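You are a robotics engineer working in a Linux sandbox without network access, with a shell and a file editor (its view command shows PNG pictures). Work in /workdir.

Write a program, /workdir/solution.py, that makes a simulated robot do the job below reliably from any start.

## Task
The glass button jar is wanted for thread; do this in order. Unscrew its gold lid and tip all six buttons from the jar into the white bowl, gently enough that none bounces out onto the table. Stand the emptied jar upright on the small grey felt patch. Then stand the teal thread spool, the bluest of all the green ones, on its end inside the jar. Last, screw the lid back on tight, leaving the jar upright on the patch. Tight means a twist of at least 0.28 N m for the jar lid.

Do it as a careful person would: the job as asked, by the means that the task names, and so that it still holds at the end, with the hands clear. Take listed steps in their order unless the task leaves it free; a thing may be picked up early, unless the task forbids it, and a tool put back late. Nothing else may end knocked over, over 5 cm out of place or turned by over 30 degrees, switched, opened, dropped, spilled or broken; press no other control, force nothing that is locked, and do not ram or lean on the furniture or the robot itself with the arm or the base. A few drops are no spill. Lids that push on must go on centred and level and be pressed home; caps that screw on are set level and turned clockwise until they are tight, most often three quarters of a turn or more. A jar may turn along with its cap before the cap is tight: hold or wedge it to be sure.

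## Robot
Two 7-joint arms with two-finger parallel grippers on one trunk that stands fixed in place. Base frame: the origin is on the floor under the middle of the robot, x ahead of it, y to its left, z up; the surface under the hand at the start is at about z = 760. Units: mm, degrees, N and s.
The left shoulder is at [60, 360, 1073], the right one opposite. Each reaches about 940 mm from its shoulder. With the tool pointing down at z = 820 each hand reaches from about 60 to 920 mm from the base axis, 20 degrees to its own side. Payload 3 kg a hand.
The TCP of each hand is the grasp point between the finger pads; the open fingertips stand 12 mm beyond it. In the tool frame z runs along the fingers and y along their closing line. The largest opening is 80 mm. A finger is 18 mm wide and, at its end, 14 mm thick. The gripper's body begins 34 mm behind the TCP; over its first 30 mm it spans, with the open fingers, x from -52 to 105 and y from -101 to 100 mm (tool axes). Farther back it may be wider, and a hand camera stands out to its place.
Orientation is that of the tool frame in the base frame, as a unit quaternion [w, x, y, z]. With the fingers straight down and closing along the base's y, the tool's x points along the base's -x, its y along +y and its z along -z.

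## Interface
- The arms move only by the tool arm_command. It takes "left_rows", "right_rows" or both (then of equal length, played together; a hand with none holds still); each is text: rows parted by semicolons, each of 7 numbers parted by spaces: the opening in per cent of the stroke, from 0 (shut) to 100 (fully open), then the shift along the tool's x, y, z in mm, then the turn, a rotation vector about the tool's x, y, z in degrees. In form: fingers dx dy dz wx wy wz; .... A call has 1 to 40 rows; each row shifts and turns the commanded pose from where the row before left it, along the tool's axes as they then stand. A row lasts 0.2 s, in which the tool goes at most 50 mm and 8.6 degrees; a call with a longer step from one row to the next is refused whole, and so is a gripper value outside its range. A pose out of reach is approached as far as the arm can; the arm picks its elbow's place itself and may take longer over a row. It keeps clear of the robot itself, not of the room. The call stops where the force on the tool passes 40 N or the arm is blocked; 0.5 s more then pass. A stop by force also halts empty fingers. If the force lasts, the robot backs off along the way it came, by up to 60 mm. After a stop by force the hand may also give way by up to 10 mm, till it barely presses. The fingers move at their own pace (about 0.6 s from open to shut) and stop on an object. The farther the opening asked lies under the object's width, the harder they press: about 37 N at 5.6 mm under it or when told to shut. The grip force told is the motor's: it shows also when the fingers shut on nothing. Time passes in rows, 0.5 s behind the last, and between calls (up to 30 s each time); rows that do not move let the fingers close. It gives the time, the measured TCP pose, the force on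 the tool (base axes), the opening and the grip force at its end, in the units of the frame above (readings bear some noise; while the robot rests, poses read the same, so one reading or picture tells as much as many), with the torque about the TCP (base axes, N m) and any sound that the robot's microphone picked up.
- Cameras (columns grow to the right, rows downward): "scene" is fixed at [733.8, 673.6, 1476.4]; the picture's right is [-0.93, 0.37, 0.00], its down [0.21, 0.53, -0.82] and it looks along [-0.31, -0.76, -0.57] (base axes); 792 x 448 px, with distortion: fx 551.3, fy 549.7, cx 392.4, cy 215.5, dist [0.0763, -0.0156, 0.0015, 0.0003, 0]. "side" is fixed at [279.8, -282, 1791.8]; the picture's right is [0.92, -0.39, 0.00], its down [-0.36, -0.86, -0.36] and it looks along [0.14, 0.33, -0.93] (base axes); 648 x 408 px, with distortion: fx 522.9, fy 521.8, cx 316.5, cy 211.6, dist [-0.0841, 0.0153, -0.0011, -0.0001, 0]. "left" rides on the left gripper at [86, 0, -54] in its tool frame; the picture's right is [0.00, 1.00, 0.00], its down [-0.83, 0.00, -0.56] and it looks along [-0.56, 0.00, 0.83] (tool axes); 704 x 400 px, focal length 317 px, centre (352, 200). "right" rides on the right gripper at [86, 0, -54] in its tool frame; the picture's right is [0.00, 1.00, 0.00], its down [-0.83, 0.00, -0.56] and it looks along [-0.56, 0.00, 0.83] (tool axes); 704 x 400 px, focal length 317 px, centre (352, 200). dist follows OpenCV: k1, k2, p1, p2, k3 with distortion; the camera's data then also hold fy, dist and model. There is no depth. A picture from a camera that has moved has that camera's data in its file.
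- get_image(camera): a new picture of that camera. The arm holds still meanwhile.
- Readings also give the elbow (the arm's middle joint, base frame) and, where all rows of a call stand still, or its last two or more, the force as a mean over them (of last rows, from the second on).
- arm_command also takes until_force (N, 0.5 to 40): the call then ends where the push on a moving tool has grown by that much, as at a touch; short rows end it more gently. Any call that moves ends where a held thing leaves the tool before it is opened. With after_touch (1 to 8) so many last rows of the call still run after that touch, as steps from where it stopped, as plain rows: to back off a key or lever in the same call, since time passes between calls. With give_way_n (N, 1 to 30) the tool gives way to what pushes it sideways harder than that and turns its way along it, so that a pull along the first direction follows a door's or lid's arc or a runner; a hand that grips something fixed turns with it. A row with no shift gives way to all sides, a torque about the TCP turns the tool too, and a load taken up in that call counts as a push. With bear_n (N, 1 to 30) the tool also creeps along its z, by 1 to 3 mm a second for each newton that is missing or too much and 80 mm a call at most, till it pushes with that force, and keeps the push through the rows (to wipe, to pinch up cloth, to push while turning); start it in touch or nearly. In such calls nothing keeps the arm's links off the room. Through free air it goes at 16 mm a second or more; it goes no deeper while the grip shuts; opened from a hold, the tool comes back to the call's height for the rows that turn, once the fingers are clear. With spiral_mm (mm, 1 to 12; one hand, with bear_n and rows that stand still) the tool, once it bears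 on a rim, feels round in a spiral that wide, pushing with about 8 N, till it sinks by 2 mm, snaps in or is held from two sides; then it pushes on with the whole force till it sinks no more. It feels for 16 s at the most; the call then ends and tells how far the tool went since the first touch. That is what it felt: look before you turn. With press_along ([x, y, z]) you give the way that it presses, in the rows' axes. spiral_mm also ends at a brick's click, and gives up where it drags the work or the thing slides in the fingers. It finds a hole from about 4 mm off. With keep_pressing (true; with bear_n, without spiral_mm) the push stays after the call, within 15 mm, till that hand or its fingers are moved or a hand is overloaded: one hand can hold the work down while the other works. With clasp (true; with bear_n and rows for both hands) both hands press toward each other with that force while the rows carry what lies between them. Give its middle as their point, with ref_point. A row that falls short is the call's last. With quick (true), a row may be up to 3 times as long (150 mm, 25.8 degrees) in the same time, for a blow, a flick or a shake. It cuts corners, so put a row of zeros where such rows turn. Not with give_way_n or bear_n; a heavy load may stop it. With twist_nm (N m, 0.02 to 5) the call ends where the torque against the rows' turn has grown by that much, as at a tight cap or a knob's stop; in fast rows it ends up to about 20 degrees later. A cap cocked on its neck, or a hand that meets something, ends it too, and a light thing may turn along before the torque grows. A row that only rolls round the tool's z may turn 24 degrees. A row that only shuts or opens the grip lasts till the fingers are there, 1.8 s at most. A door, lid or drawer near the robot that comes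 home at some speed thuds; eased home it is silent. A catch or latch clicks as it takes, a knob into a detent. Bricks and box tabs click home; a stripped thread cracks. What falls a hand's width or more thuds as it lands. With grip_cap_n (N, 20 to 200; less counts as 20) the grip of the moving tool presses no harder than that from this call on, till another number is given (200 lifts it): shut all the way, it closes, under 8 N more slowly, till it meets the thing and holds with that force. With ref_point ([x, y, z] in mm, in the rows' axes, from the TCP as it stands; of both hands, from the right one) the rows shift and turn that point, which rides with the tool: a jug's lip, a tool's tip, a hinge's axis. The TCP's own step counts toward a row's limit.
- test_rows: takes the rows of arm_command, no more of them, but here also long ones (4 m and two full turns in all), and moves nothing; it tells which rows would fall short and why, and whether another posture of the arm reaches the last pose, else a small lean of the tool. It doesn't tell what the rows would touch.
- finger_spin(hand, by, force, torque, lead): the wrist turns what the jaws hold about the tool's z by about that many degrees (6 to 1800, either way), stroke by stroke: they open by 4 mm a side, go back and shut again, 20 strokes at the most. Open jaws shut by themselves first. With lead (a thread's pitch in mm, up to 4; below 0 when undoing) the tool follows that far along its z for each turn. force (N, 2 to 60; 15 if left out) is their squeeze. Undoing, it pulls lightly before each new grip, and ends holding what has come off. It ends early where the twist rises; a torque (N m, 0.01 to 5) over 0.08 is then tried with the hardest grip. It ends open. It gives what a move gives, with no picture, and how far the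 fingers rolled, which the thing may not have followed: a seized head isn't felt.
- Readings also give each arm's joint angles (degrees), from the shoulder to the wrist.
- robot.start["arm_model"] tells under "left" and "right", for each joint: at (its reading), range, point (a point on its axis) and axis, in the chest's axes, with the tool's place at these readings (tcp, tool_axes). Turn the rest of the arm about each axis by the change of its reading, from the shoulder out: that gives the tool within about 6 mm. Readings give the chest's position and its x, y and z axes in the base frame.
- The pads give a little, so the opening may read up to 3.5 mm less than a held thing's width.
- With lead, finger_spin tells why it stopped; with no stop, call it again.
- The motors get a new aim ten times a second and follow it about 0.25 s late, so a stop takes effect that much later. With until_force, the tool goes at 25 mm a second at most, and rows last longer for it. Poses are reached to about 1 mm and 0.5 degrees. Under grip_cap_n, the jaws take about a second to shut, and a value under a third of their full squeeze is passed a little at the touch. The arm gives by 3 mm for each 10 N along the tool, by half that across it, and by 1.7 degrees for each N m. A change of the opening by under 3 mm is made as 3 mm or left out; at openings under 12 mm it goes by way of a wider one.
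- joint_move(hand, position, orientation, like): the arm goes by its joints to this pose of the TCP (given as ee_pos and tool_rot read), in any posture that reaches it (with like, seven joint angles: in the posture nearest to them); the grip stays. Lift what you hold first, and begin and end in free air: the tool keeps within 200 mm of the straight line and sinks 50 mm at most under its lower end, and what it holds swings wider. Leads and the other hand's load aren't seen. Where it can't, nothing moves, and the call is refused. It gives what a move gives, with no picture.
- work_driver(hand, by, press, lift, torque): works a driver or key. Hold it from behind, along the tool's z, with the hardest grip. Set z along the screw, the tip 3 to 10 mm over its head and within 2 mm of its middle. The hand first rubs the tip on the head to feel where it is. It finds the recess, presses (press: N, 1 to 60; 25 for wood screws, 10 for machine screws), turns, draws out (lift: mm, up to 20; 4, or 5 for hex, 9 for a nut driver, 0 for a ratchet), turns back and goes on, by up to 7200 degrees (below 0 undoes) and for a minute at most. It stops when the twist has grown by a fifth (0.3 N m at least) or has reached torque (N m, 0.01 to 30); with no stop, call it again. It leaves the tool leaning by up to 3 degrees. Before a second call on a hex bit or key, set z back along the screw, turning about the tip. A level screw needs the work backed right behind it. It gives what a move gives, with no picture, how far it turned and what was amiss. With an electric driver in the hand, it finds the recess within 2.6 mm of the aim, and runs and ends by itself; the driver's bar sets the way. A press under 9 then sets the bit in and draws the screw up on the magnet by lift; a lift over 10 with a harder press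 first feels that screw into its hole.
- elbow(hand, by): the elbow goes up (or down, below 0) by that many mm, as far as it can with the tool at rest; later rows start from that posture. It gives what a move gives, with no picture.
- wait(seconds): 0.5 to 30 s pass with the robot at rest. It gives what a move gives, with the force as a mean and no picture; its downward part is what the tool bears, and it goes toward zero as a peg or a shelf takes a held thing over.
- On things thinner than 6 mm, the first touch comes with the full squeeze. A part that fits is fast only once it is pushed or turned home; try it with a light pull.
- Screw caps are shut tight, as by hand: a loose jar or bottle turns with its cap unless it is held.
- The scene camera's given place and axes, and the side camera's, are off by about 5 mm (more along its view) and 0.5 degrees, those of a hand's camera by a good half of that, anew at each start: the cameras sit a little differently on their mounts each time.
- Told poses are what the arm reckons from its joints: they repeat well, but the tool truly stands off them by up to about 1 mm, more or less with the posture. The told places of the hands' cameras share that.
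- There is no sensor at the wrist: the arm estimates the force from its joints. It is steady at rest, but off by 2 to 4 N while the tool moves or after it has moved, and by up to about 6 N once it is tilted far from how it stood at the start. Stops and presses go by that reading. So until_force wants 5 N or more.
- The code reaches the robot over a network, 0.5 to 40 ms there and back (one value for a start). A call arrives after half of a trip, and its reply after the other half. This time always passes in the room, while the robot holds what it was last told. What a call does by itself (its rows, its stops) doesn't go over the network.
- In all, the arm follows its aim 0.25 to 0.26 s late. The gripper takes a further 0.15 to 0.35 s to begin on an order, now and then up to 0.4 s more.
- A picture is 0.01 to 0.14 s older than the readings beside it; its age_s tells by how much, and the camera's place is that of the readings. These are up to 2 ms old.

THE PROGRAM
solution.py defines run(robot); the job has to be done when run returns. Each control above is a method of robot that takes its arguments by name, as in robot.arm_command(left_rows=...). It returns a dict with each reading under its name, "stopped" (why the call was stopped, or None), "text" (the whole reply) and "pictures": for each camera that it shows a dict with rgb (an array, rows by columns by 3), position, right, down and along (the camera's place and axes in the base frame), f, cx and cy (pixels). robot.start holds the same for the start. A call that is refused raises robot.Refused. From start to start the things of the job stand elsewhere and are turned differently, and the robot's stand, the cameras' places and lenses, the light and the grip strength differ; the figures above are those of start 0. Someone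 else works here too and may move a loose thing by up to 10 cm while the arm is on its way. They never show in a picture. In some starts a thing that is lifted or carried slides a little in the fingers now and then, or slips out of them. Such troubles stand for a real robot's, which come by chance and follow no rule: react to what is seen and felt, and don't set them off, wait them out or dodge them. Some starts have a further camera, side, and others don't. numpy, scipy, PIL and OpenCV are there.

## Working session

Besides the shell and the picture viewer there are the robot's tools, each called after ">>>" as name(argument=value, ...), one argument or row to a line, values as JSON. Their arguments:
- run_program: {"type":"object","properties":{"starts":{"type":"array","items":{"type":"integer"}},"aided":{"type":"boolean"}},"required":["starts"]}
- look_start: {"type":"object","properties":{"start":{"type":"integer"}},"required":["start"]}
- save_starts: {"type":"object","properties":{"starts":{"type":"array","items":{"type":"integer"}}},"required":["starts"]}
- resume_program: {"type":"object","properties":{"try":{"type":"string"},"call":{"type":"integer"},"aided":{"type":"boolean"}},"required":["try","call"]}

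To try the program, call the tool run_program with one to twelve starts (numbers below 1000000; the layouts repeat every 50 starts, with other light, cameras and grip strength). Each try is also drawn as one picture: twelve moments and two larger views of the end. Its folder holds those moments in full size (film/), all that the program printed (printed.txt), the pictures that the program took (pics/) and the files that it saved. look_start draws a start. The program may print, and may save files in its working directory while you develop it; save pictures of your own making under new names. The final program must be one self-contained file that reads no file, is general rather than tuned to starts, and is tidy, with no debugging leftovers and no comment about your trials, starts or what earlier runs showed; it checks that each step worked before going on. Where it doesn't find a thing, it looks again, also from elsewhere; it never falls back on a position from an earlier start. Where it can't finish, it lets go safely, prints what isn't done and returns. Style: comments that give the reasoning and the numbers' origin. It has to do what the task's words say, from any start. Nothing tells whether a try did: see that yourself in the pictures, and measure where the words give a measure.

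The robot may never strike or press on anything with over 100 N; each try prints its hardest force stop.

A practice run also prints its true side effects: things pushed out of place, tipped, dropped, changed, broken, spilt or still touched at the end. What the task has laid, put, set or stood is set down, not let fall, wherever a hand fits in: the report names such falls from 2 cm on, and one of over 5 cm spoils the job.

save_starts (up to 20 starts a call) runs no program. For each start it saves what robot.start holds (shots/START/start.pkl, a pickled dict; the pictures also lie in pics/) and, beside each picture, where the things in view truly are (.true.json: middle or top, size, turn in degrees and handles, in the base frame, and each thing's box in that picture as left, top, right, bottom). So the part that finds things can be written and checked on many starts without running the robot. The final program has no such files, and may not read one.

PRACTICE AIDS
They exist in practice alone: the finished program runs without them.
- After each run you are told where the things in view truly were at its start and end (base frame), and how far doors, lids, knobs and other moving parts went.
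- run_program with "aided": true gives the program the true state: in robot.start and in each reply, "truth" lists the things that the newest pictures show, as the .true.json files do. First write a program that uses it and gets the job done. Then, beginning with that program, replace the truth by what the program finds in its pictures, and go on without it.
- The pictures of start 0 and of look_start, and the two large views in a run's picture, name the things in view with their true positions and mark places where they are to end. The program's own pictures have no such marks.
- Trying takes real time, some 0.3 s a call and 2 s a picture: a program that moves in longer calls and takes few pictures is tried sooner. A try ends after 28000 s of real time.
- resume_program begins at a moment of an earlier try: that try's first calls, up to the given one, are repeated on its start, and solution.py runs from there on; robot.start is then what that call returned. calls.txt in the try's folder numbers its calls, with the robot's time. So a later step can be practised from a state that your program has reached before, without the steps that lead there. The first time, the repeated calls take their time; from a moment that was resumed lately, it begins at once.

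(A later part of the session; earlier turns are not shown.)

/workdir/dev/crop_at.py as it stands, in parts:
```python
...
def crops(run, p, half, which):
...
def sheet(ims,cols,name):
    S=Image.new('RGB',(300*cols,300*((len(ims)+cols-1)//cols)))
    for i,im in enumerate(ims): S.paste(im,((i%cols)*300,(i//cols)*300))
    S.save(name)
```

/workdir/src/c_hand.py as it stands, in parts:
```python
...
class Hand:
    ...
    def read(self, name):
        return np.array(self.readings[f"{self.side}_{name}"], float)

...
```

```bash
cd /workdir && cat runs/104_start443/printed.txt | head -20; ./lg 104_start443 | cut -c1-200 | grep -v -E " shot |see_jar_in_hand|jar_is_firm" | sed -n '118,260p'
```

```text
While standing the emptied jar on the felt: the felt was not found
While screwing the lid on: the jar cannot be held
The lid is tightened to about 0.72 N m.
Done.
 153 250.1 find_felt [580. 330. 760.] 300 [331.6 -30.9 873.5] T[273.6 67.6 763.]  -> (None,0.31) cpu 2.0
 155 253.9 find_felt [580. -230. 760.] 300 [331.6 -31.6 873.6] T[273.6 67.6 763.]  -> (None,0.39) cpu 2.0
 157 257.3 find_felt [780. 50. 760.] 300 [331.9 -30.8 873.6] T[273.6 67.6 763.]  -> (None,0.35) cpu 2.1
 157 257.3 !! see_felt the felt was not found
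 157 257.3 !! jar_to_felt the felt was not found
 157 257.3 !! check_empty the felt was not found
 157 257.3 let_go 
 157 257.3 free_worker 
 157 257.3 free_holder 
 158 257.3 carry_jar right [8]
 161 262.5 set_down right T[377.2 0.6 813.2] z[26 -95 -17]
 163 267.2 STOP arm_command stopped in row 17 (right hand): the force on the tool changed by as much as was asked; the commanded pose now lies on the 
 163 267.2 right.feel T[377.2 0.6 798.2] z[26 -95 -17] -> True T[377.3 0.8 814.1] z[26 -95 -17] 
 164 268.4 right.fingers 80 opening 80.0 
 164 268.4 <carry_jar -> True 
 164 268.4 release_jar 
 165 269.1 right.fingers 80 opening 80.0 
 172 286.4 check_empty 
 172 286.4 jar_to_felt 
 172 286.4 see_felt 
 175 290.8 find_felt [273.6 67.6 760.] 110 [380.1 -4.8 760.] T[273.6 67.6 763.]  -> (T[273.6 69.6 763.] ,0.59) 
 175 290.8 <see_felt [273.6 69.6 763.] 
 175 290.8 see_jar 
 177 292.8 find_lid 861 [380.1 -4.8 861.] 110 [6] 
 177 292.8 find_ring 760 [380.1 -4.8 861.] 110 [6] -> T[379.8 -2.8 759.8]  
 177 292.8 <see_jar [379.8 -2.8 760.] 
 177 292.8 felt_places 
 177 292.8 holds [273.6 69.6 763.] ((40,-40),(10,-50),(-10,-50))
 177 292.8 <holds -> [5] 
 177 292.8 <felt_places -> ([273.6 69.6 763.]) 
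 177 292.8 shift_jar ([273.6 69.6 763.])
 178 293.9 left.fingers 80 opening 79.3 
 183 300.9 find_lid 861 [379.8 -2.8 760.] 60 [6] 
 183 300.9 find_ring 760 [379.8 -2.8 760.] 60 [6] -> T[380.3 -3.4 759.6]  
 184 302.0 descend left T[381.1 -3.8 859.3] z[-37 21 -91]
 185 304.1 left.feel T[381.1 -3.8 859.3] z[-37 21 -91] -> False T[380.8 -3.3 859.7] z[-36 21 -91] 
 186 304.8 take left jar T[380.3 -3.4 760.]  48
 188 309.6 carry_jar left ([273.6 69.6 763.])
 190 312.2 set_down left T[274.3 69. 862.5] z[-37 21 -91]
 192 317.2 STOP arm_command stopped in row 19 (left hand): the force on the tool changed by as much as was asked; the commanded pose now lies on the r
 192 317.2 left.feel T[274.3 69. 847.5] z[-37 21 -91] -> True T[274.2 69.5 862.2] z[-37 21 -91] 
 193 318.3 left.fingers 73 opening 72.7 
 193 318.3 <carry_jar -> True 
 194 319.4 see_felt 
 196 320.7 find_felt [273.6 69.6 760.] 110 [273.4 70.1 763.] T[273.6 69.6 763.]  -> (T[273.6 65.6 763.] ,0.59) 
 196 320.7 <see_felt [273.6 65.6 763.] 
 196 320.7 see_jar 
 200 326.7 find_lid 864 [273.4 70.1 861.] 110 [6] 
 200 326.7 find_ring 763 [273.4 70.1 861.] 110 [6] -> T[274.2 71.7 762.5]  
 200 326.7 <see_jar [274.2 71.7 763.] 
 202 328.1 check_bowl 
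 202 328.1 see_bowl 
 204 330.0 find_bowl [395.6 -140.9 811.] 110 -> (T[397.1 -140.9 760.] ,0.72) 
 204 330.0 <see_bowl [397.1 -140.9 760.] 
 204 330.0 spool_to_jar 
 204 330.0 jar_to_felt 
 204 330.0 see_felt 
 207 333.0 find_felt [273.6 65.6 760.] 110 [274.2 71.7 763.] T[273.6 65.6 763.]  -> (None,0.49) 
 209 335.2 find_felt [273.6 65.6 760.] 110 [274.2 71.7 763.] T[273.6 65.6 763.]  -> (None,0.50) 
 213 340.3 find_felt [273.6 65.6 760.] 300 [274.2 71.7 763.] T[273.6 65.6 763.]  -> (T[275.6 65.6 763.] ,0.77) cpu 2.1
 215 343.7 find_felt [275.6 65.6 760.] 110 [274.2 71.7 763.] T[273.6 65.6 763.]  -> (T[273.6 65.6 763.] ,0.77) 
 215 343.7 <see_felt [273.6 65.6 763.] 
 215 343.7 see_jar 
 219 349.4 find_lid 864 [274.2 71.7 861.] 110 [6] 
 219 349.4 find_ring 763 [274.2 71.7 861.] 110 [6] -> T[273.7 71.7 762.6]  
 219 349.4 <see_jar [273.7 71.7 763.] 
 219 349.4 spool_in_jar 
 219 349.4 see_jar 
 221 350.3 find_lid 864 [273.7 71.7 861.] 110 [6] 
 221 350.3 find_ring 763 [273.7 71.7 861.] 110 [6] -> T[273.7 71.7 762.6]  
 221 350.3 <see_jar [273.7 71.7 763.] 
 223 351.9 insert_spool 
 223 351.9 pick_spool 
 223 351.9 see_spool 
 226 355.9 bluest_green [764.9 153.5 777.5] 110 -> ([751.9 158.5 785.],0.64,0.45) 
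 226 355.9 find_spool [764.9 153.5 777.5] 110 -> T[759.2 141.2 777.5] z[-53 85 0] 
 226 355.9 <see_spool [759.2 141.2 777.5] 
 226 355.9 spool_grips -> () 
 226 355.9 roll_spool 
 227 358.2 left.fingers 0 opening 0.0 
 228 359.2 spool_shift 
 229 359.2 <spool_shift -> [-0.9 -0.2 0.] 
 231 363.0 STOP arm_command stopped in row 9 (left hand): the force on the tool changed by as much as was asked; the commanded pose now lies on the ro
 231 363.0 left.feel T[752.7 129.4 802.4] z[9 -15 -98] -> True T[753.3 129.4 808.5] z[9 -15 -98] 
 233 367.4 see_spool 
 235 368.4 bluest_green [776.8 152.6 777.5] 110 -> ([773.8 165.6 785.],0.65,0.45) 
 235 368.4 find_spool [776.8 152.6 777.5] 110 -> T[778.8 153.9 777.5] z[-52 85 0] 
 235 368.4 <see_spool [778.8 153.9 777.5] 
 235 368.4 spool_grips -> [11] 
 236 369.6 left.fingers 42 opening 42.1 
 237 370.6 spool_shift 
 238 370.6 <spool_shift -> [-0.6 0.4 0.] 
 239 371.4 descend left T[778.2 154.3 783.5] z[0 0 -100] 6
 240 373.9 left.feel T[778.2 154.3 783.5] z[0 0 -100] -> False T[778.5 154.8 781.9] z[0 0 -100] 
 240 373.9 take left spool T[778.2 154.3 777.5] z[52 -85 0] 35
 243 377.7 see_spool_in_hand .
 243 377.7 <pick_spool -> False 
 243 377.7 put_aside left [8]
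 245 381.0 set_down left T[522.4 54.3 781.8] z[0 0 -100]
 247 386.3 STOP arm_command stopped in row 18 (left hand): the force on the tool changed by as much as was asked; the commanded pose now lies on the r
 247 386.3 left.feel T[522.4 54.3 766.8] z[0 0 -100] -> True T[522.6 54.2 782.] z[0 0 -100] 
 248 387.4 left.fingers 60 opening 60.4 
 249 388.5 pick_spool 
 249 388.5 see_spool 
 251 389.5 bluest_green [525.2 54.9 777.5] 110 -> ([522.2 71.9 785.],0.63,0.45) 
 251 389.5 find_spool [525.2 54.9 777.5] 110 -> T[524.3 54.9 777.5] z[-1 100 0] 
 251 389.5 <see_spool [524.3 54.9 777.5] 
 251 389.5 spool_grips -> [16] 
 252 390.8 left.fingers 42 opening 42.4 
 253 392.4 spool_shift 
 254 392.4 <spool_shift -> [-0.7 -0.5 -0.] 
 255 393.3 descend left T[523.8 29.9 783.2] z[0 50 -87] 6
 256 395.6 left.feel T[523.8 29.9 783.2] z[0 50 -87] -> False T[523.4 29.6 782.5] z[0 50 -87] 
 256 395.6 take left spool T[523.6 54.4 777.5] z[1 -100 0] 35
 259 399.1 see_spool_in_hand .
 259 399.1 <pick_spool -> True 
 263 405.6 line_up
 264 407.7 REFUSED joint_move it found no way there; nothing moved gap 80 (start 173 end 83) links 6 6
 268 412.0 find_ring 763 [273.7 71.7 763.] 30 [6] -> T[272.9 70.8 761.8]  
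 268 412.0 find_ring 763 [273.7 71.7 763.] 30 [6] -> T[271.7 71.8 762.1]  
 268 412.0 see_spool_in_hand . .
 271 413.1 find_ring 763 [272.9 70.8 763.] 30 [6] -> T[272.5 71.1 761.7]  
 271 413.1 find_ring 763 [272.9 70.8 763.] 30 [6] -> T[271.3 72. 762.1]  
 271 413.1 see_spool_in_hand . .
 271 413.1 descend left T[276.1 69.1 876.3] z[-81 29 -51] 4
 272 416.2 left.feel T[276.1 69.1 876.3] z[-81 29 -51] -> False T[276.5 69.1 877.1] z[-81 29 -51] 
 273 417.4 left.fingers 55 opening 55.4 
 278 426.6 keep_spool_upright 
 278 426.6 spool_in_jar 
 278 426.6 see_jar 
 283 433.8 find_lid 864 [272.5 71.1 861.] 110 [6] 
 283 433.8 find_ring 763 [272.5 71.1 861.] 110 [6] -> T[272.7 71.1 763.1]  
 283 433.8 <see_jar [272.7 71.1 763.] 
 285 435.7 <spool_in_jar -> 0.15 
 285 435.7 close_jar 
 285 435.7 see_jar 
 287 436.7 find_lid 864 [272.7 71.1 861.] 110 [6] 
 287 436.7 find_ring 763 [272.7 71.1 861.] 110 [6] -> T[272.7 70.7 763.]  
 287 436.7 <see_jar [272.7 70.7 763.] 
 287 436.7 keep_spool_upright 
 287 436.7 spool_in_jar 
 287 436.7 see_jar 
 289 437.6 find_lid 864 [272.7 70.7 861.] 110 [6] 
```

>>> run_program(
  starts=[450,451,452,453,454,455,456,457,458,459],
)

```text
start 450: the program ran to its end; ended at 485 s after 326 calls; force stops 0; side effects: none; picture: runs/105_start450/film.png
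truly, at the start (base frame, mm): button jar middle [430.0, 71.0, 809.0], turned -178.0 degrees; damping bowl middle [607.0, -220.0, 786.0], turned -13.0 degrees; button middle [416.0, 70.0, 766.0], turned -178.0 degrees; button middle [437.0, 59.0, 766.0], turned -138.0 degrees; button middle [436.0, 83.0, 766.0], turned -98.0 degrees; button middle [424.0, 59.0, 769.0], turned -58.0 degrees; button middle [444.0, 71.0, 769.0], turned -18.0 degrees; button middle [423.0, 83.0, 769.0], turned 22.0 degrees; felt patch middle [375.0, 200.0, 761.0], turned -65.0 degrees; thread spool middle [858.0, 39.0, 778.0], turned 31.0 degrees; snap press lever middle [862.0, -310.0, 1070.0], turned to -0.0 degrees (shut 0.0, open 32.0); handwheel middle [805.0, 481.0, 975.0], turned to -0.0 degrees (shut 0.0, open 360.0); bobbin winder shaft middle [795.0, 540.0, 1039.0], turned to 0.0 degrees (shut 0.0, open 360.0); stitch length dial middle [744.0, 551.0, 978.0], turned to -20.0 degrees (shut -60.0, open 60.0); lint roller middle [719.0, 296.0, 785.0], turned 1.0 degrees; jar lid middle [430.0, 71.0, 854.0], turned -178.0 degrees
truly, at the end (base frame, mm): button jar middle [378.0, 197.0, 812.0], turned -147.0 degrees; damping bowl middle [607.0, -220.0, 786.0], turned -13.0 degrees; button middle [611.0, -218.0, 775.0], turned -126.0 degrees; button middle [607.0, -229.0, 769.0], turned -21.0 degrees; button middle [615.0, -202.0, 772.0], turned -172.0 degrees; button middle [633.0, -222.0, 773.0], turned -38.0 degrees; button middle [634.0, -213.0, 776.0], turned -126.0 degrees; felt patch middle [376.0, 200.0, 761.0], turned -65.0 degrees; thread spool middle [378.0, 196.0, 795.0], turned 153.0 degrees; jar lid middle [378.0, 197.0, 857.0], turned -107.0 degrees
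truly, parts that move: snap press lever turns from 0 (shut) to 32 (open) degrees: -0 at the start, -0 to -0 on the way, -0 at the end; handwheel turns from 0 (shut) to 360 (open) degrees: -0 at the start, -0 to -0 on the way, -0 at the end; bobbin winder shaft turns from 0 (shut) to 360 (open) degrees: 0 at the start, 0 to 0 on the way, 0 at the end; stitch length dial turns from -60 (shut) to 60 (open) degrees: -20 at the start, -20 to -20 on the way, -20 at the end; press ram slides from 0 (shut) to 39 (open) mm: -0 at the start, -0 to -0 on the way, -0 at the end; stitch pattern dial turns from -60 (shut) to 60 (open) degrees: -60 at the start, -60 to -60 on the way, -60 at the end; power switch slides from 0 (shut) to 22 (open) mm: 0 at the start, 0 to 0 on the way, 0 at the end; lint roller drum turns from 0 (shut) to 360 (open) degrees: 0 at the start, 0 to 0 on the way, 0 at the end
The lid is tightened to about 0.70 N m.
Done.

start 451: the program ran to its end; ended at 557 s after 377 calls; force stops 0; side effects: none; picture: runs/105_start451/film.png
truly, at the start (base frame, mm): button jar middle [339.0, -18.0, 809.0], turned -24.0 degrees; damping bowl middle [372.0, -281.0, 786.0], turned 147.0 degrees; button middle [337.0, -4.0, 766.0], turned 16.0 degrees; button middle [350.0, -10.0, 769.0], turned 96.0 degrees; button middle [341.0, -32.0, 769.0], turned 176.0 degrees; felt patch middle [335.0, 448.0, 761.0], turned 133.0 degrees; thread spool middle [758.0, 139.0, 778.0], turned 31.0 degrees; snap press lever middle [762.0, -210.0, 1070.0], turned to -0.0 degrees (shut 0.0, open 32.0); jar lid middle [339.0, -18.0, 854.0], turned -24.0 degrees; moss green thread spool middle [568.0, 278.0, 775.0], turned 34.0 degrees; press ram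 middle [822.0, -210.0, 922.0], slid to -0.0 (shut 0.0, open 39.0); tailors chalk middle [552.0, -269.0, 763.0], turned -70.0 degrees; forest green thread spool middle [596.0, 295.0, 775.0], turned 33.0 degrees; sticky tape roll middle [692.0, -283.0, 805.0], turned -8.0 degrees; forest green thread spool middle [601.0, 194.0, 775.0], turned 33.0 degrees; tape dispenser middle [670.0, -280.0, 787.0], turned -8.0 degrees
truly, at the end (base frame, mm): button jar middle [337.0, 448.0, 812.0], turned 115.0 degrees; damping bowl middle [372.0, -281.0, 786.0], turned 147.0 degrees; button middle [371.0, -300.0, 769.0], turned -97.0 degrees; button middle [386.0, -294.0, 773.0], turned -87.0 degrees; button middle [360.0, -268.0, 773.0], turned -119.0 degrees; button middle [389.0, -275.0, 769.0], turned -63.0 degrees; button middle [367.0, -265.0, 769.0], turned -58.0 degrees; button middle [365.0, -287.0, 772.0], turned 12.0 degrees; felt patch middle [333.0, 449.0, 761.0], turned 133.0 degrees; thread spool middle [328.0, 444.0, 795.0], turned -161.0 degrees; jar lid middle [337.0, 448.0, 857.0], turned 175.0 degrees; stitch length dial middle [644.0, 651.0, 978.0], turned to -20.0 degrees (shut -60.0, open 60.0); bobbin winder shaft middle [695.0, 640.0, 1039.0], turned to 0.0 degrees (shut 0.0, open 360.0); bobbin winder lever middle [687.0, 692.0, 1043.0], slid to 0.0 (shut 0.0, open 20.0); handwheel middle [705.0, 581.0, 975.0], turned to -0.0 degrees (shut 0.0, open 360.0)
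truly, parts that move: snap press lever turns from 0 (shut) to 32 (open) degrees: -0 at the start, -0 to -0 on the way, -0 at the end; press ram slides from 0 (shut) to 39 (open) mm: -0 at the start, -0 to -0 on the way, -0 at the end; handwheel turns from 0 (shut) to 360 (open) degrees: -0 at the start, -0 to -0 on the way, -0 at the end; bobbin winder shaft turns from 0 (shut) to 360 (open) degrees: 0 at the start, 0 to 0 on the way, 0 at the end; lint roller drum turns from 0 (shut) to 360 (open) degrees: 0 at the start, 0 to 0 on the way, 0 at the end; stitch length dial turns from -60 (shut) to 60 (open) degrees: -20 at the start, -20 to -20 on the way, -20 at the end; bobbin winder lever slides from 0 (shut) to 20 (open) mm: 0 at the start, 0 to 0 on the way, 0 at the end; power switch slides from 0 (shut) to 22 (open) mm: 0 at the start, 0 to 0 on the way, 0 at the end
The lid is tightened to about 0.68 N m.
Done.

start 452: the program ran to its end; ended at 481 s after 323 calls; force stops 0; side effects: none; picture: runs/105_start452/film.png
truly, at the start (base frame, mm): button jar middle [370.0, -19.0, 809.0], turned 5.0 degrees; damping bowl middle [351.0, -218.0, 786.0], turned -48.0 degrees; button middle [384.0, -18.0, 766.0], turned 5.0 degrees; button middle [364.0, -32.0, 766.0], turned 85.0 degrees; button middle [376.0, -7.0, 769.0], turned 125.0 degrees; button middle [378.0, -30.0, 769.0], turned -155.0 degrees; felt patch middle [268.0, 169.0, 761.0], turned 119.0 degrees; thread spool middle [708.0, 139.0, 778.0], turned 31.0 degrees; snap press lever middle [712.0, -210.0, 1070.0], turned to -0.0 degrees (shut 0.0, open 32.0); jar lid middle [370.0, -19.0, 854.0], turned 5.0 degrees; forest green thread spool middle [551.0, 194.0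, 775.0], turned 33.0 degrees; taped bottle green thread spool middle [559.0, 116.0, 777.0], turned 34.0 degrees; forest green thread spool middle [578.0, 208.0, 775.0], turned 33.0 degrees; taped bottle green thread spool middle [586.0, 136.0, 777.0], turned 34.0 degrees; moss green thread spool middle [518.0, 278.0, 775.0], turned 34.0 degrees; taped jade green thread spool middle [614.0, 156.0, 777.0], turned 34.0 degrees
truly, at the end (base frame, mm): button jar middle [267.0, 169.0, 812.0], turned 45.0 degrees; damping bowl middle [351.0, -218.0, 786.0], turned -48.0 degrees; button middle [345.0, -209.0, 771.0], turned -75.0 degrees; button middle [338.0, -245.0, 774.0], turned -96.0 degrees; button middle [343.0, -229.0, 772.0], turned 23.0 degrees; button middle [370.0, -195.0, 774.0], turned 13.0 degrees; button middle [365.0, -231.0, 769.0], turned 64.0 degrees; button middle [366.0, -216.0, 772.0], turned 99.0 degrees; felt patch middle [269.0, 168.0, 761.0], turned 119.0 degrees; thread spool middle [266.0, 169.0, 795.0], turned 176.0 degrees; stitch length dial middle [594.0, 651.0, 978.0], turned to -20.0 degrees (shut -60.0, open 60.0); bobbin winder shaft middle [645.0, 640.0, 1039.0], turned to 0.0 degrees (shut 0.0, open 360.0); bobbin winder lever middle [637.0, 692.0, 1043.0], slid to 0.0 (shut 0.0, open 20.0); handwheel middle [655.0, 581.0, 975.0], turned to -0.0 degrees (shut 0.0, open 360.0); stitch pattern dial middle [594.0, 651.0, 895.0], turned to -60.0 degrees (shut -60.0, open 60.0); linen square middle [504.0, -573.0, 773.0], its own corners [[370.0, -452.0, 773.0], [378.0, -689.0, 774.0], [621.0, -686.0, 773.0], [614.0, -449.0, 774.0]], 100% lying open
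truly, parts that move: snap press lever turns from 0 (shut) to 32 (open) degrees: -0 at the start, -0 to -0 on the way, -0 at the end; press ram slides from 0 (shut) to 39 (open) mm: -0 at the start, -0 to -0 on the way, -0 at the end; handwheel turns from 0 (shut) to 360 (open) degrees: -0 at the start, -0 to -0 on the way, -0 at the end; lint roller drum turns from 0 (shut) to 360 (open) degrees: 0 at the start, 0 to 0 on the way, 0 at the end; stitch length dial turns from -60 (shut) to 60 (open) degrees: -20 at the start, -20 to -20 on the way, -20 at the end; bobbin winder shaft turns from 0 (shut) to 360 (open) degrees: 0 at the start, 0 to 0 on the way, 0 at the end; bobbin winder lever slides from 0 (shut) to 20 (open) mm: 0 at the start, 0 to 0 on the way, 0 at the end; stitch pattern dial turns from -60 (shut) to 60 (open) degrees: -60 at the start, -60 to -60 on the way, -60 at the end
The lid is tightened to about 0.79 N m.
Done.

start 453: the program ran to its end; ended at 474 s after 327 calls; force stops 0; side effects: none; picture: runs/105_start453/film.png
truly, at the start (base frame, mm): button jar middle [282.0, -119.0, 809.0], turned 161.0 degrees; damping bowl middle [445.0, -102.0, 786.0], turned 37.0 degrees; button middle [292.0, -110.0, 766.0], turned -119.0 degrees; button middle [295.0, -124.0, 769.0], turned -39.0 degrees; felt patch middle [356.0, 311.0, 761.0], turned -160.0 degrees; thread spool middle [758.0, 139.0, 778.0], turned 31.0 degrees; snap press lever middle [762.0, -210.0, 1070.0], turned to -0.0 degrees (shut 0.0, open 32.0); moss green thread spool middle [568.0, 278.0, 775.0], turned 34.0 degrees; forest green thread spool middle [596.0, 295.0, 775.0], turned 33.0 degrees; forest green thread spool middle [601.0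, 194.0, 775.0], turned 33.0 degrees; forest green thread spool middle [628.0, 208.0, 775.0], turned 33.0 degrees; taped forest green thread spool middle [654.0, 226.0, 776.0], turned 33.0 degrees; lint roller middle [619.0, 396.0, 785.0], turned 1.0 degrees; taped bottle green thread spool middle [609.0, 116.0, 777.0], turned 34.0 degrees; taped bottle green thread spool middle [636.0, 136.0, 777.0], turned 34.0 degrees; taped jade green thread spool middle [680.0, 242.0, 775.0], turned 33.0 degrees
truly, at the end (base frame, mm): button jar middle [354.0, 312.0, 812.0], turned -135.0 degrees; damping bowl middle [445.0, -102.0, 786.0], turned 37.0 degrees; button middle [450.0, -93.0, 769.0], turned 2.0 degrees; button middle [462.0, -96.0, 776.0], turned -57.0 degrees; button middle [438.0, -125.0, 772.0], turned 75.0 degrees; button middle [458.0, -119.0, 775.0], turned -88.0 degrees; button middle [472.0, -93.0, 774.0], turned -42.0 degrees; felt patch middle [355.0, 312.0, 761.0], turned -160.0 degrees; thread spool middle [353.0, 312.0, 795.0], turned 173.0 degrees; jar lid middle [354.0, 312.0, 857.0], turned 46.0 degrees; stitch length dial middle [644.0, 651.0, 978.0], turned to -20.0 degrees (shut -60.0, open 60.0); bobbin winder shaft middle [695.0, 640.0, 1039.0], turned to 0.0 degrees (shut 0.0, open 360.0); bobbin winder lever middle [687.0, 692.0, 1043.0], slid to 0.0 (shut 0.0, open 20.0); handwheel middle [705.0, 581.0, 975.0], turned to -0.0 degrees (shut 0.0, open 360.0)
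truly, parts that move: snap press lever turns from 0 (shut) to 32 (open) degrees: -0 at the start, -0 to -0 on the way, -0 at the end; press ram slides from 0 (shut) to 39 (open) mm: -0 at the start, -0 to -0 on the way, -0 at the end; handwheel turns from 0 (shut) to 360 (open) degrees: -0 at the start, -0 to -0 on the way, -0 at the end; bobbin winder shaft turns from 0 (shut) to 360 (open) degrees: 0 at the start, 0 to 0 on the way, 0 at the end; stitch length dial turns from -60 (shut) to 60 (open) degrees: -20 at the start, -20 to -20 on the way, -20 at the end; bobbin winder lever slides from 0 (shut) to 20 (open) mm: 0 at the start, 0 to 0 on the way, 0 at the end; stitch pattern dial turns from -60 (shut) to 60 (open) degrees: -60 at the start, -60 to -60 on the way, -60 at the end; power switch slides from 0 (shut) to 22 (open) mm: 0 at the start, 0 to 0 on the way, 0 at the end
The lid is tightened to about 0.84 N m.
Done.

start 454: the program ran to its end; ended at 544 s after 387 calls; force stops 0; side effects: none; picture: runs/105_start454/film.png
truly, at the start (base frame, mm): button jar middle [403.0, 240.0, 809.0], turned -97.0 degrees; damping bowl middle [387.0, -303.0, 786.0], turned 130.0 degrees; button middle [401.0, 226.0, 766.0], turned -97.0 degrees; button middle [416.0, 245.0, 766.0], turned -57.0 degrees; button middle [392.0, 248.0, 766.0], turned -17.0 degrees; button middle [414.0, 232.0, 769.0], turned 23.0 degrees; button middle [405.0, 254.0, 769.0], turned 63.0 degrees; button middle [390.0, 235.0, 769.0], turned 103.0 degrees; felt patch middle [503.0, 224.0, 761.0], turned 145.0 degrees; thread spool middle [808.0, 139.0, 778.0], turned 31.0 degrees; jar lid middle [403.0, 240.0, 854.0], turned -97.0 degrees; moss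 green thread spool middle [618.0, 278.0, 775.0], turned 34.0 degrees; lint roller middle [669.0, 396.0, 785.0], turned 1.0 degrees; forest green thread spool middle [646.0, 295.0, 775.0], turned 33.0 degrees; stitch length dial middle [694.0, 651.0, 978.0], turned to -20.0 degrees (shut -60.0, open 60.0); handwheel middle [755.0, 581.0, 975.0], turned to -0.0 degrees (shut 0.0, open 360.0)
truly, at the end (base frame, mm): button jar middle [500.0, 223.0, 812.0], turned -131.0 degrees; damping bowl middle [387.0, -303.0, 786.0], turned 130.0 degrees; button middle [384.0, -311.0, 772.0], turned -77.0 degrees; button middle [380.0, -286.0, 769.0], turned 118.0 degrees; button middle [381.0, -311.0, 769.0], turned -90.0 degrees; button middle [401.0, -296.0, 769.0], turned 124.0 degrees; button middle [402.0, -315.0, 773.0], turned -121.0 degrees; button middle [378.0, -332.0, 774.0], turned -139.0 degrees; felt patch middle [504.0, 226.0, 761.0], turned 145.0 degrees; thread spool middle [498.0, 223.0, 795.0], turned -171.0 degrees; jar lid middle [500.0, 223.0, 857.0], turned 27.0 degrees
truly, parts that move: stitch length dial turns from -60 (shut) to 60 (open) degrees: -20 at the start, -20 to -20 on the way, -20 at the end; handwheel turns from 0 (shut) to 360 (open) degrees: -0 at the start, -0 to -0 on the way, -0 at the end; snap press lever turns from 0 (shut) to 32 (open) degrees: -0 at the start, -0 to -0 on the way, -0 at the end; press ram slides from 0 (shut) to 39 (open) mm: -0 at the start, -0 to -0 on the way, -0 at the end; lint roller drum turns from 0 (shut) to 360 (open) degrees: 0 at the start, 0 to 0 on the way, 0 at the end; stitch pattern dial turns from -60 (shut) to 60 (open) degrees: -60 at the start, -60 to -60 on the way, -60 at the end
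While standing the spool in the jar: the left hand was stopped: stopped in row 5 (left hand): the held thing left the tool; the commanded pose is now the measured one
While standing the spool in the jar: the spool is no longer where it was
While standing the spool in the jar: the left hand was stopped: stopped in row 4 (left hand): the held thing left the tool; the commanded pose is now the measured one
The lid is tightened to about 0.99 N m.
Done.

start 455: the program ran to its end; ended at 468 s after 316 calls; force stops 0; side effects: none; picture: runs/105_start455/film.png
truly, at the start (base frame, mm): button jar middle [519.0, -11.0, 809.0], turned 168.0 degrees; damping bowl middle [385.0, -235.0, 786.0], turned 14.0 degrees; button middle [523.0, -24.0, 766.0], turned -152.0 degrees; button middle [528.0, -1.0, 766.0], turned -112.0 degrees; button middle [510.0, -21.0, 769.0], turned -72.0 degrees; button middle [533.0, -14.0, 769.0], turned -32.0 degrees; button middle [515.0, 2.0, 769.0], turned 8.0 degrees; felt patch middle [338.0, 270.0, 761.0], turned 176.0 degrees; thread spool middle [758.0, 89.0, 778.0], turned 31.0 degrees; snap press lever middle [762.0, -260.0, 1070.0], turned to -0.0 degrees (shut 0.0, open 32.0); press ram middle [822.0, -260.0, 922.0], slid to -0.0 (shut 0.0, open 39.0); handwheel middle [705.0, 531.0, 975.0], turned to -0.0 degrees (shut 0.0, open 360.0); sticky tape roll middle [692.0, -333.0, 805.0], turned -8.0 degrees; tape dispenser middle [670.0, -330.0, 787.0], turned -8.0 degrees; stitch length dial middle [644.0, 601.0, 978.0], turned to -20.0 degrees (shut -60.0, open 60.0); tailors chalk middle [552.0, -319.0, 763.0], turned -70.0 degrees
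truly, at the end (base frame, mm): button jar middle [341.0, 271.0, 812.0], turned -157.0 degrees; damping bowl middle [385.0, -235.0, 786.0], turned 14.0 degrees; button middle [402.0, -222.0, 771.0], turned 12.0 degrees; button middle [383.0, -235.0, 771.0], turned 101.0 degrees; button middle [397.0, -235.0, 776.0], turned 157.0 degrees; button middle [395.0, -249.0, 769.0], turned 169.0 degrees; button middle [394.0, -254.0, 773.0], turned 139.0 degrees; button middle [363.0, -223.0, 772.0], turned -64.0 degrees; felt patch middle [339.0, 272.0, 761.0], turned 176.0 degrees; thread spool middle [341.0, 271.0, 795.0], turned -145.0 degrees; jar lid middle [341.0, 271.0, 857.0], turned -14.0 degrees
truly, parts that move: snap press lever turns from 0 (shut) to 32 (open) degrees: -0 at the start, -0 to -0 on the way, -0 at the end; press ram slides from 0 (shut) to 39 (open) mm: -0 at the start, -0 to -0 on the way, -0 at the end; handwheel turns from 0 (shut) to 360 (open) degrees: -0 at the start, -0 to -0 on the way, -0 at the end; stitch length dial turns from -60 (shut) to 60 (open) degrees: -20 at the start, -20 to -20 on the way, -20 at the end; bobbin winder shaft turns from 0 (shut) to 360 (open) degrees: 0 at the start, 0 to 0 on the way, 0 at the end; lint roller drum turns from 0 (shut) to 360 (open) degrees: 0 at the start, 0 to 0 on the way, 0 at the end
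The lid is tightened to about 0.73 N m.
Done.

start 456: the program ran to its end; ended at 485 s after 323 calls; force stops 0; side effects: none; picture: runs/105_start456/film.png
truly, at the start (base frame, mm): button jar middle [335.0, 39.0, 809.0], turned 37.0 degrees; damping bowl middle [583.0, -92.0, 786.0], turned 72.0 degrees; button middle [346.0, 47.0, 766.0], turned 37.0 degrees; button middle [322.0, 44.0, 766.0], turned 77.0 degrees; button middle [337.0, 25.0, 766.0], turned 117.0 degrees; button middle [333.0, 53.0, 769.0], turned 157.0 degrees; button middle [324.0, 31.0, 769.0], turned -163.0 degrees; button middle [348.0, 34.0, 769.0], turned -123.0 degrees; felt patch middle [452.0, 230.0, 761.0], turned -32.0 degrees; thread spool middle [758.0, 189.0, 778.0], turned 31.0 degrees; snap press lever middle [762.0, -160.0, 1070.0], turned to -0.0 degrees (shut 0.0, open 32.0); press ram middle [822.0, -160.0, 922.0], slid to -0.0 (shut 0.0, open 39.0); jar lid middle [335.0, 39.0, 854.0], turned 37.0 degrees; moss green thread spool middle [568.0, 328.0, 775.0], turned 34.0 degrees; forest green thread spool middle [601.0, 244.0, 775.0], turned 33.0 degrees; forest green thread spool middle [596.0, 345.0, 775.0], turned 33.0 degrees
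truly, at the end (base frame, mm): button jar middle [449.0, 233.0, 812.0], turned 52.0 degrees; damping bowl middle [583.0, -92.0, 786.0], turned 72.0 degrees; button middle [593.0, -75.0, 775.0], turned -47.0 degrees; button middle [601.0, -86.0, 769.0], turned 37.0 degrees; button middle [566.0, -93.0, 769.0], turned 19.0 degrees; button middle [577.0, -74.0, 772.0], turned -12.0 degrees; button middle [582.0, -75.0, 769.0], turned -83.0 degrees; button middle [588.0, -104.0, 769.0], turned -122.0 degrees; felt patch middle [450.0, 233.0, 761.0], turned -32.0 degrees; thread spool middle [449.0, 232.0, 795.0], turned -172.0 degrees; jar lid middle [449.0, 233.0, 857.0], turned -124.0 degrees; stitch length dial middle [644.0, 701.0, 978.0], turned to -20.0 degrees (shut -60.0, open 60.0)
truly, parts that move: snap press lever turns from 0 (shut) to 32 (open) degrees: -0 at the start, -0 to -0 on the way, -0 at the end; press ram slides from 0 (shut) to 39 (open) mm: -0 at the start, -0 to -0 on the way, -0 at the end; stitch length dial turns from -60 (shut) to 60 (open) degrees: -20 at the start, -20 to -20 on the way, -20 at the end
The lid is tightened to about 0.81 N m.
Done.

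start 457: the program ran to its end; ended at 483 s after 312 calls; force stops 0; side effects: none; picture: runs/105_start457/film.png
truly, at the start (base frame, mm): button jar middle [313.0, 164.0, 809.0], turned -114.0 degrees; damping bowl middle [486.0, -316.0, 786.0], turned -138.0 degrees; button middle [327.0, 165.0, 766.0], turned -74.0 degrees; button middle [321.0, 153.0, 769.0], turned 6.0 degrees; button middle [319.0, 177.0, 769.0], turned 46.0 degrees; felt patch middle [448.0, 341.0, 761.0], turned -130.0 degrees; thread spool middle [808.0, 139.0, 778.0], turned 31.0 degrees; snap press lever middle [812.0, -210.0, 1070.0], turned to -0.0 degrees (shut 0.0, open 32.0); handwheel middle [755.0, 581.0, 975.0], turned to -0.0 degrees (shut 0.0, open 360.0); press ram middle [872.0, -210.0, 922.0], slid to -0.0 (shut 0.0, open 39.0); bobbin winder shaft middle [745.0, 640.0, 1039.0], turned to 0.0 degrees (shut 0.0, open 360.0); lint roller middle [669.0, 396.0, 785.0], turned 1.0 degrees; stitch length dial middle [694.0, 651.0, 978.0], turned to -20.0 degrees (shut -60.0, open 60.0); forest green thread spool middle [646.0, 295.0, 775.0], turned 33.0 degrees; moss green thread spool middle [618.0, 278.0, 775.0], turned 34.0 degrees; lint roller drum middle [728.0, 397.0, 785.0], turned to 0.0 degrees (shut 0.0, open 360.0)
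truly, at the end (base frame, mm): button jar middle [447.0, 342.0, 812.0], turned -115.0 degrees; damping bowl middle [486.0, -316.0, 786.0], turned -138.0 degrees; button middle [495.0, -330.0, 769.0], turned 60.0 degrees; button middle [489.0, -302.0, 772.0], turned -11.0 degrees; button middle [504.0, -323.0, 772.0], turned -77.0 degrees; button middle [477.0, -295.0, 778.0], turned -109.0 degrees; button middle [486.0, -335.0, 772.0], turned -157.0 degrees; button middle [490.0, -308.0, 769.0], turned -147.0 degrees; felt patch middle [448.0, 341.0, 761.0], turned -130.0 degrees; thread spool middle [446.0, 342.0, 795.0], turned -166.0 degrees; jar lid middle [447.0, 342.0, 857.0], turned 21.0 degrees
truly, parts that move: snap press lever turns from 0 (shut) to 32 (open) degrees: -0 at the start, -0 to -0 on the way, -0 at the end; handwheel turns from 0 (shut) to 360 (open) degrees: -0 at the start, -0 to -0 on the way, -0 at the end; press ram slides from 0 (shut) to 39 (open) mm: -0 at the start, -0 to -0 on the way, -0 at the end; bobbin winder shaft turns from 0 (shut) to 360 (open) degrees: 0 at the start, 0 to 0 on the way, 0 at the end; stitch length dial turns from -60 (shut) to 60 (open) degrees: -20 at the start, -20 to -20 on the way, -20 at the end; lint roller drum turns from 0 (shut) to 360 (open) degrees: 0 at the start, 0 to 0 on the way, 0 at the end; stitch pattern dial turns from -60 (shut) to 60 (open) degrees: -60 at the start, -60 to -60 on the way, -60 at the end; power switch slides from 0 (shut) to 22 (open) mm: 0 at the start, 0 to 0 on the way, 0 at the end
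The lid is tightened to about 0.76 N m.
Done.

start 458: the program ran to its end; ended at 510 s after 339 calls; force stops 0; side effects: none; picture: runs/105_start458/film.png
truly, at the start (base frame, mm): button jar middle [466.0, 87.0, 809.0], turned 123.0 degrees; damping bowl middle [372.0, -220.0, 786.0], turned 168.0 degrees; button middle [458.0, 99.0, 766.0], turned 123.0 degrees; button middle [460.0, 75.0, 766.0], turned 163.0 degrees; button middle [480.0, 88.0, 766.0], turned -157.0 degrees; button middle [452.0, 86.0, 769.0], turned -117.0 degrees; button middle [474.0, 75.0, 769.0], turned -77.0 degrees; button middle [472.0, 99.0, 769.0], turned -37.0 degrees; felt patch middle [416.0, 345.0, 761.0], turned -1.0 degrees; thread spool middle [808.0, 139.0, 778.0], turned 31.0 degrees; snap press lever middle [812.0, -210.0, 1070.0], turned to -0.0 degrees (shut 0.0, open 32.0); bobbin winder shaft middle [745.0, 640.0, 1039.0], turned to 0.0 degrees (shut 0.0, open 360.0); handwheel middle [755.0, 581.0, 975.0], turned to -0.0 degrees (shut 0.0, open 360.0); stitch length dial middle [694.0, 651.0, 978.0], turned to -20.0 degrees (shut -60.0, open 60.0); jar lid middle [466.0, 87.0, 854.0], turned 123.0 degrees; bobbin winder lever middle [737.0, 692.0, 1043.0], slid to 0.0 (shut 0.0, open 20.0)
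truly, at the end (base frame, mm): button jar middle [418.0, 346.0, 812.0], turned -159.0 degrees; damping bowl middle [372.0, -220.0, 786.0], turned 168.0 degrees; button middle [389.0, -229.0, 770.0], turned 94.0 degrees; button middle [363.0, -206.0, 769.0], turned 178.0 degrees; button middle [388.0, -236.0, 775.0], turned 176.0 degrees; button middle [381.0, -208.0, 771.0], turned -124.0 degrees; button middle [357.0, -230.0, 769.0], turned -34.0 degrees; button middle [369.0, -238.0, 771.0], turned -6.0 degrees; felt patch middle [415.0, 346.0, 761.0], turned -1.0 degrees; thread spool middle [418.0, 346.0, 795.0], turned -165.0 degrees; jar lid middle [418.0, 346.0, 857.0], turned -98.0 degrees
truly, parts that move: snap press lever turns from 0 (shut) to 32 (open) degrees: -0 at the start, -0 to -0 on the way, -0 at the end; bobbin winder shaft turns from 0 (shut) to 360 (open) degrees: 0 at the start, 0 to 0 on the way, 0 at the end; handwheel turns from 0 (shut) to 360 (open) degrees: -0 at the start, -0 to -0 on the way, -0 at the end; stitch length dial turns from -60 (shut) to 60 (open) degrees: -20 at the start, -20 to -20 on the way, -20 at the end; bobbin winder lever slides from 0 (shut) to 20 (open) mm: 0 at the start, 0 to 0 on the way, 0 at the end; press ram slides from 0 (shut) to 39 (open) mm: -0 at the start, -0 to -0 on the way, -0 at the end; lint roller drum turns from 0 (shut) to 360 (open) degrees: 0 at the start, 0 to 0 on the way, 0 at the end; power switch slides from 0 (shut) to 22 (open) mm: 0 at the start, 0 to 0 on the way, 0 at the end
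While screwing the lid on: the left hand was stopped: stopped in row 5 (left hand): the held thing left the tool; the commanded pose is now the measured one
The lid is tightened to about 0.77 N m.
Done.

start 459: the program ran to its end; ended at 496 s after 317 calls; force stops 0; side effects: none; picture: runs/105_start459/film.png
truly, at the start (base frame, mm): button jar middle [297.0, 55.0, 809.0], turned -135.0 degrees; damping bowl middle [406.0, -236.0, 786.0], turned 43.0 degrees; button middle [287.0, 45.0, 766.0], turned -135.0 degrees; button middle [310.0, 51.0, 766.0], turned -95.0 degrees; button middle [301.0, 42.0, 769.0], turned -15.0 degrees; button middle [307.0, 65.0, 769.0], turned 25.0 degrees; button middle [284.0, 58.0, 769.0], turned 65.0 degrees; felt patch middle [377.0, 398.0, 761.0], turned -38.0 degrees; thread spool middle [758.0, 89.0, 778.0], turned 31.0 degrees; snap press lever middle [762.0, -260.0, 1070.0], turned to -0.0 degrees (shut 0.0, open 32.0); handwheel middle [705.0, 531.0, 975.0], turned to -0.0 degrees (shut 0.0, open 360.0); bobbin winder shaft middle [695.0, 590.0, 1039.0], turned to 0.0 degrees (shut 0.0, open 360.0); stitch length dial middle [644.0, 601.0, 978.0], turned to -20.0 degrees (shut -60.0, open 60.0); lint roller middle [619.0, 346.0, 785.0], turned 1.0 degrees; press ram middle [822.0, -260.0, 922.0], slid to -0.0 (shut 0.0, open 39.0); forest green thread spool middle [596.0, 245.0, 775.0], turned 33.0 degrees
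truly, at the end (base frame, mm): button jar middle [379.0, 396.0, 812.0], turned -20.0 degrees; damping bowl middle [406.0, -236.0, 786.0], turned 43.0 degrees; button middle [388.0, -242.0, 769.0], turned 62.0 degrees; button middle [416.0, -222.0, 772.0], turned 142.0 degrees; button middle [419.0, -226.0, 769.0], turned -48.0 degrees; button middle [407.0, -253.0, 772.0], turned 104.0 degrees; button middle [429.0, -244.0, 774.0], turned -72.0 degrees; button middle [413.0, -252.0, 769.0], turned 5.0 degrees; felt patch middle [377.0, 400.0, 761.0], turned -38.0 degrees; thread spool middle [379.0, 395.0, 795.0], turned -145.0 degrees; jar lid middle [379.0, 396.0, 857.0], turned -57.0 degrees; handwheel middle [705.0, 531.0, 975.0], turned to -0.0 degrees (shut 0.0, open 360.0)
truly, parts that move: snap press lever turns from 0 (shut) to 32 (open) degrees: -0 at the start, -0 to -0 on the way, -0 at the end; handwheel turns from 0 (shut) to 360 (open) degrees: -0 at the start, -0 to -0 on the way, -0 at the end; bobbin winder shaft turns from 0 (shut) to 360 (open) degrees: 0 at the start, 0 to 0 on the way, 0 at the end; stitch length dial turns from -60 (shut) to 60 (open) degrees: -20 at the start, -20 to -20 on the way, -20 at the end; press ram slides from 0 (shut) to 39 (open) mm: -0 at the start, -0 to -0 on the way, -0 at the end; lint roller drum turns from 0 (shut) to 360 (open) degrees: 0 at the start, 0 to 0 on the way, 0 at the end; stitch pattern dial turns from -60 (shut) to 60 (open) degrees: -60 at the start, -60 to -60 on the way, -60 at the end; power switch slides from 0 (shut) to 22 (open) mm: 0 at the start, 0 to 0 on the way, 0 at the end
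The lid is tightened to about 0.66 N m.
Done.
```

```bash
cd /workdir; cat dev/crop_at.py; ls runs/105_start452 runs/105_start452/film; ls runs/105_start452/pics | tail -8
```

```text
"""crop_at.py out  run:x,y,z,half,from,to,n ... : crops round a world point from the nearest hand pictures."""
import sys, json, glob, os, numpy as np
from PIL import Image, ImageDraw
def crops(run, p, half, which):
    out=[]
    for f in sorted(glob.glob(f'runs/{run}/pics/*_left.json')+glob.glob(f'runs/{run}/pics/*_right.json')):
        c=json.load(open(f)); d=np.array(p)-c['position']; z=d@c['along']
        if z<50: continue
        u=c['cx']+c['f']*(d@c['right'])/z; v=c['cy']+c['f']*(d@c['down'])/z; r=c['f']*half/z
        if not(r*0.5<u<704-r*0.5 and r*0.5<v<400-r*0.5): continue
        im=Image.open(f[:-5]+'.png').crop((int(u-r),int(v-r),int(u+r),int(v+r))).resize((300,300),Image.BICUBIC)
        ImageDraw.Draw(im).text((3,3),run[-2:]+' '+os.path.basename(f)[:-5],fill=(255,0,0))
        out.append((int(os.path.basename(f)[:3]),np.degrees(np.arccos(-d[2]/np.linalg.norm(d))),z,im))
    return which(out)
def sheet(ims,cols,name):
    S=Image.new('RGB',(300*cols,300*((len(ims)+cols-1)//cols)))
    for i,im in enumerate(ims): S.paste(im,((i%cols)*300,(i//cols)*300))
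    S.save(name)
runs/105_start452:
calls.txt
film
film.png
pics
printed.txt
solution.py

runs/105_start452/film:
00_0s.png
01_28s.png
02_51s.png
03_77s.png
04_103s.png
05_134s.png
06_164s.png
07_210s.png
08_263s.png
09_326s.png
10_407s.png
11_481s.png
313_left.json
313_left.png
350_left.json
350_left.png
360_left.json
360_left.png
362_left.json
362_left.png
```

View /workdir/runs/105_start452/film.png

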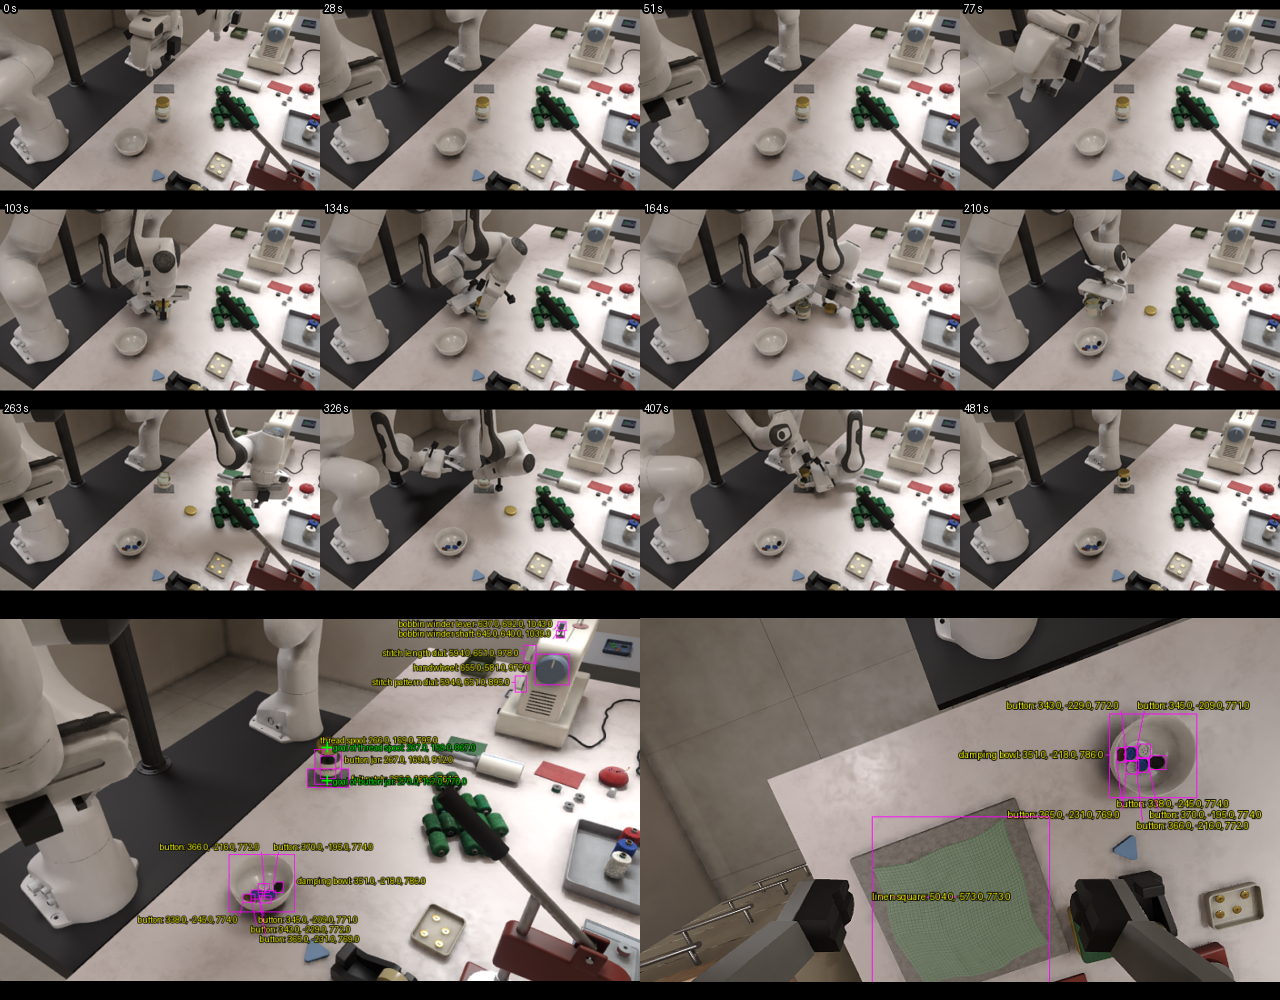

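```bash
cd /workdir && cat > /tmp/chk.py <<'EOF'
exec(open('dev/crop_at.py').read())
B={450:(607,-220),451:(372,-281),452:(351,-218),453:(445,-102),454:(387,-303),455:(385,-235),456:(583,-92),457:(486,-316),458:(372,-220),459:(406,-236)}
J={450:(378,197),451:(337,448),452:(267,169),453:(354,312),454:(500,223),455:(341,271),456:(449,233),457:(447,342),458:(418,346),459:(379,396)}
ims=[];ims2=[];ims3=[]
for s in B:
    r=f'105_start{s}'
    def sel(o):
        o=[x for x in o if x[0]>150 and x[1]<35]
        o.sort(key=lambda x:x[2]); return [x[3] for x in o[:1]]
    ims+=crops(r,(*B[s],772),55,sel)
    def sel2(o):
        return [x[3] for x in o[-1:]]
    ims2+=crops(r,(*J[s],815),75,sel2)
sheet(ims,5,'/tmp/bowls.png'); sheet(ims2,5,'/tmp/jars.png')
EOF
python3 /tmp/chk.py
```

```text
(no output)
```

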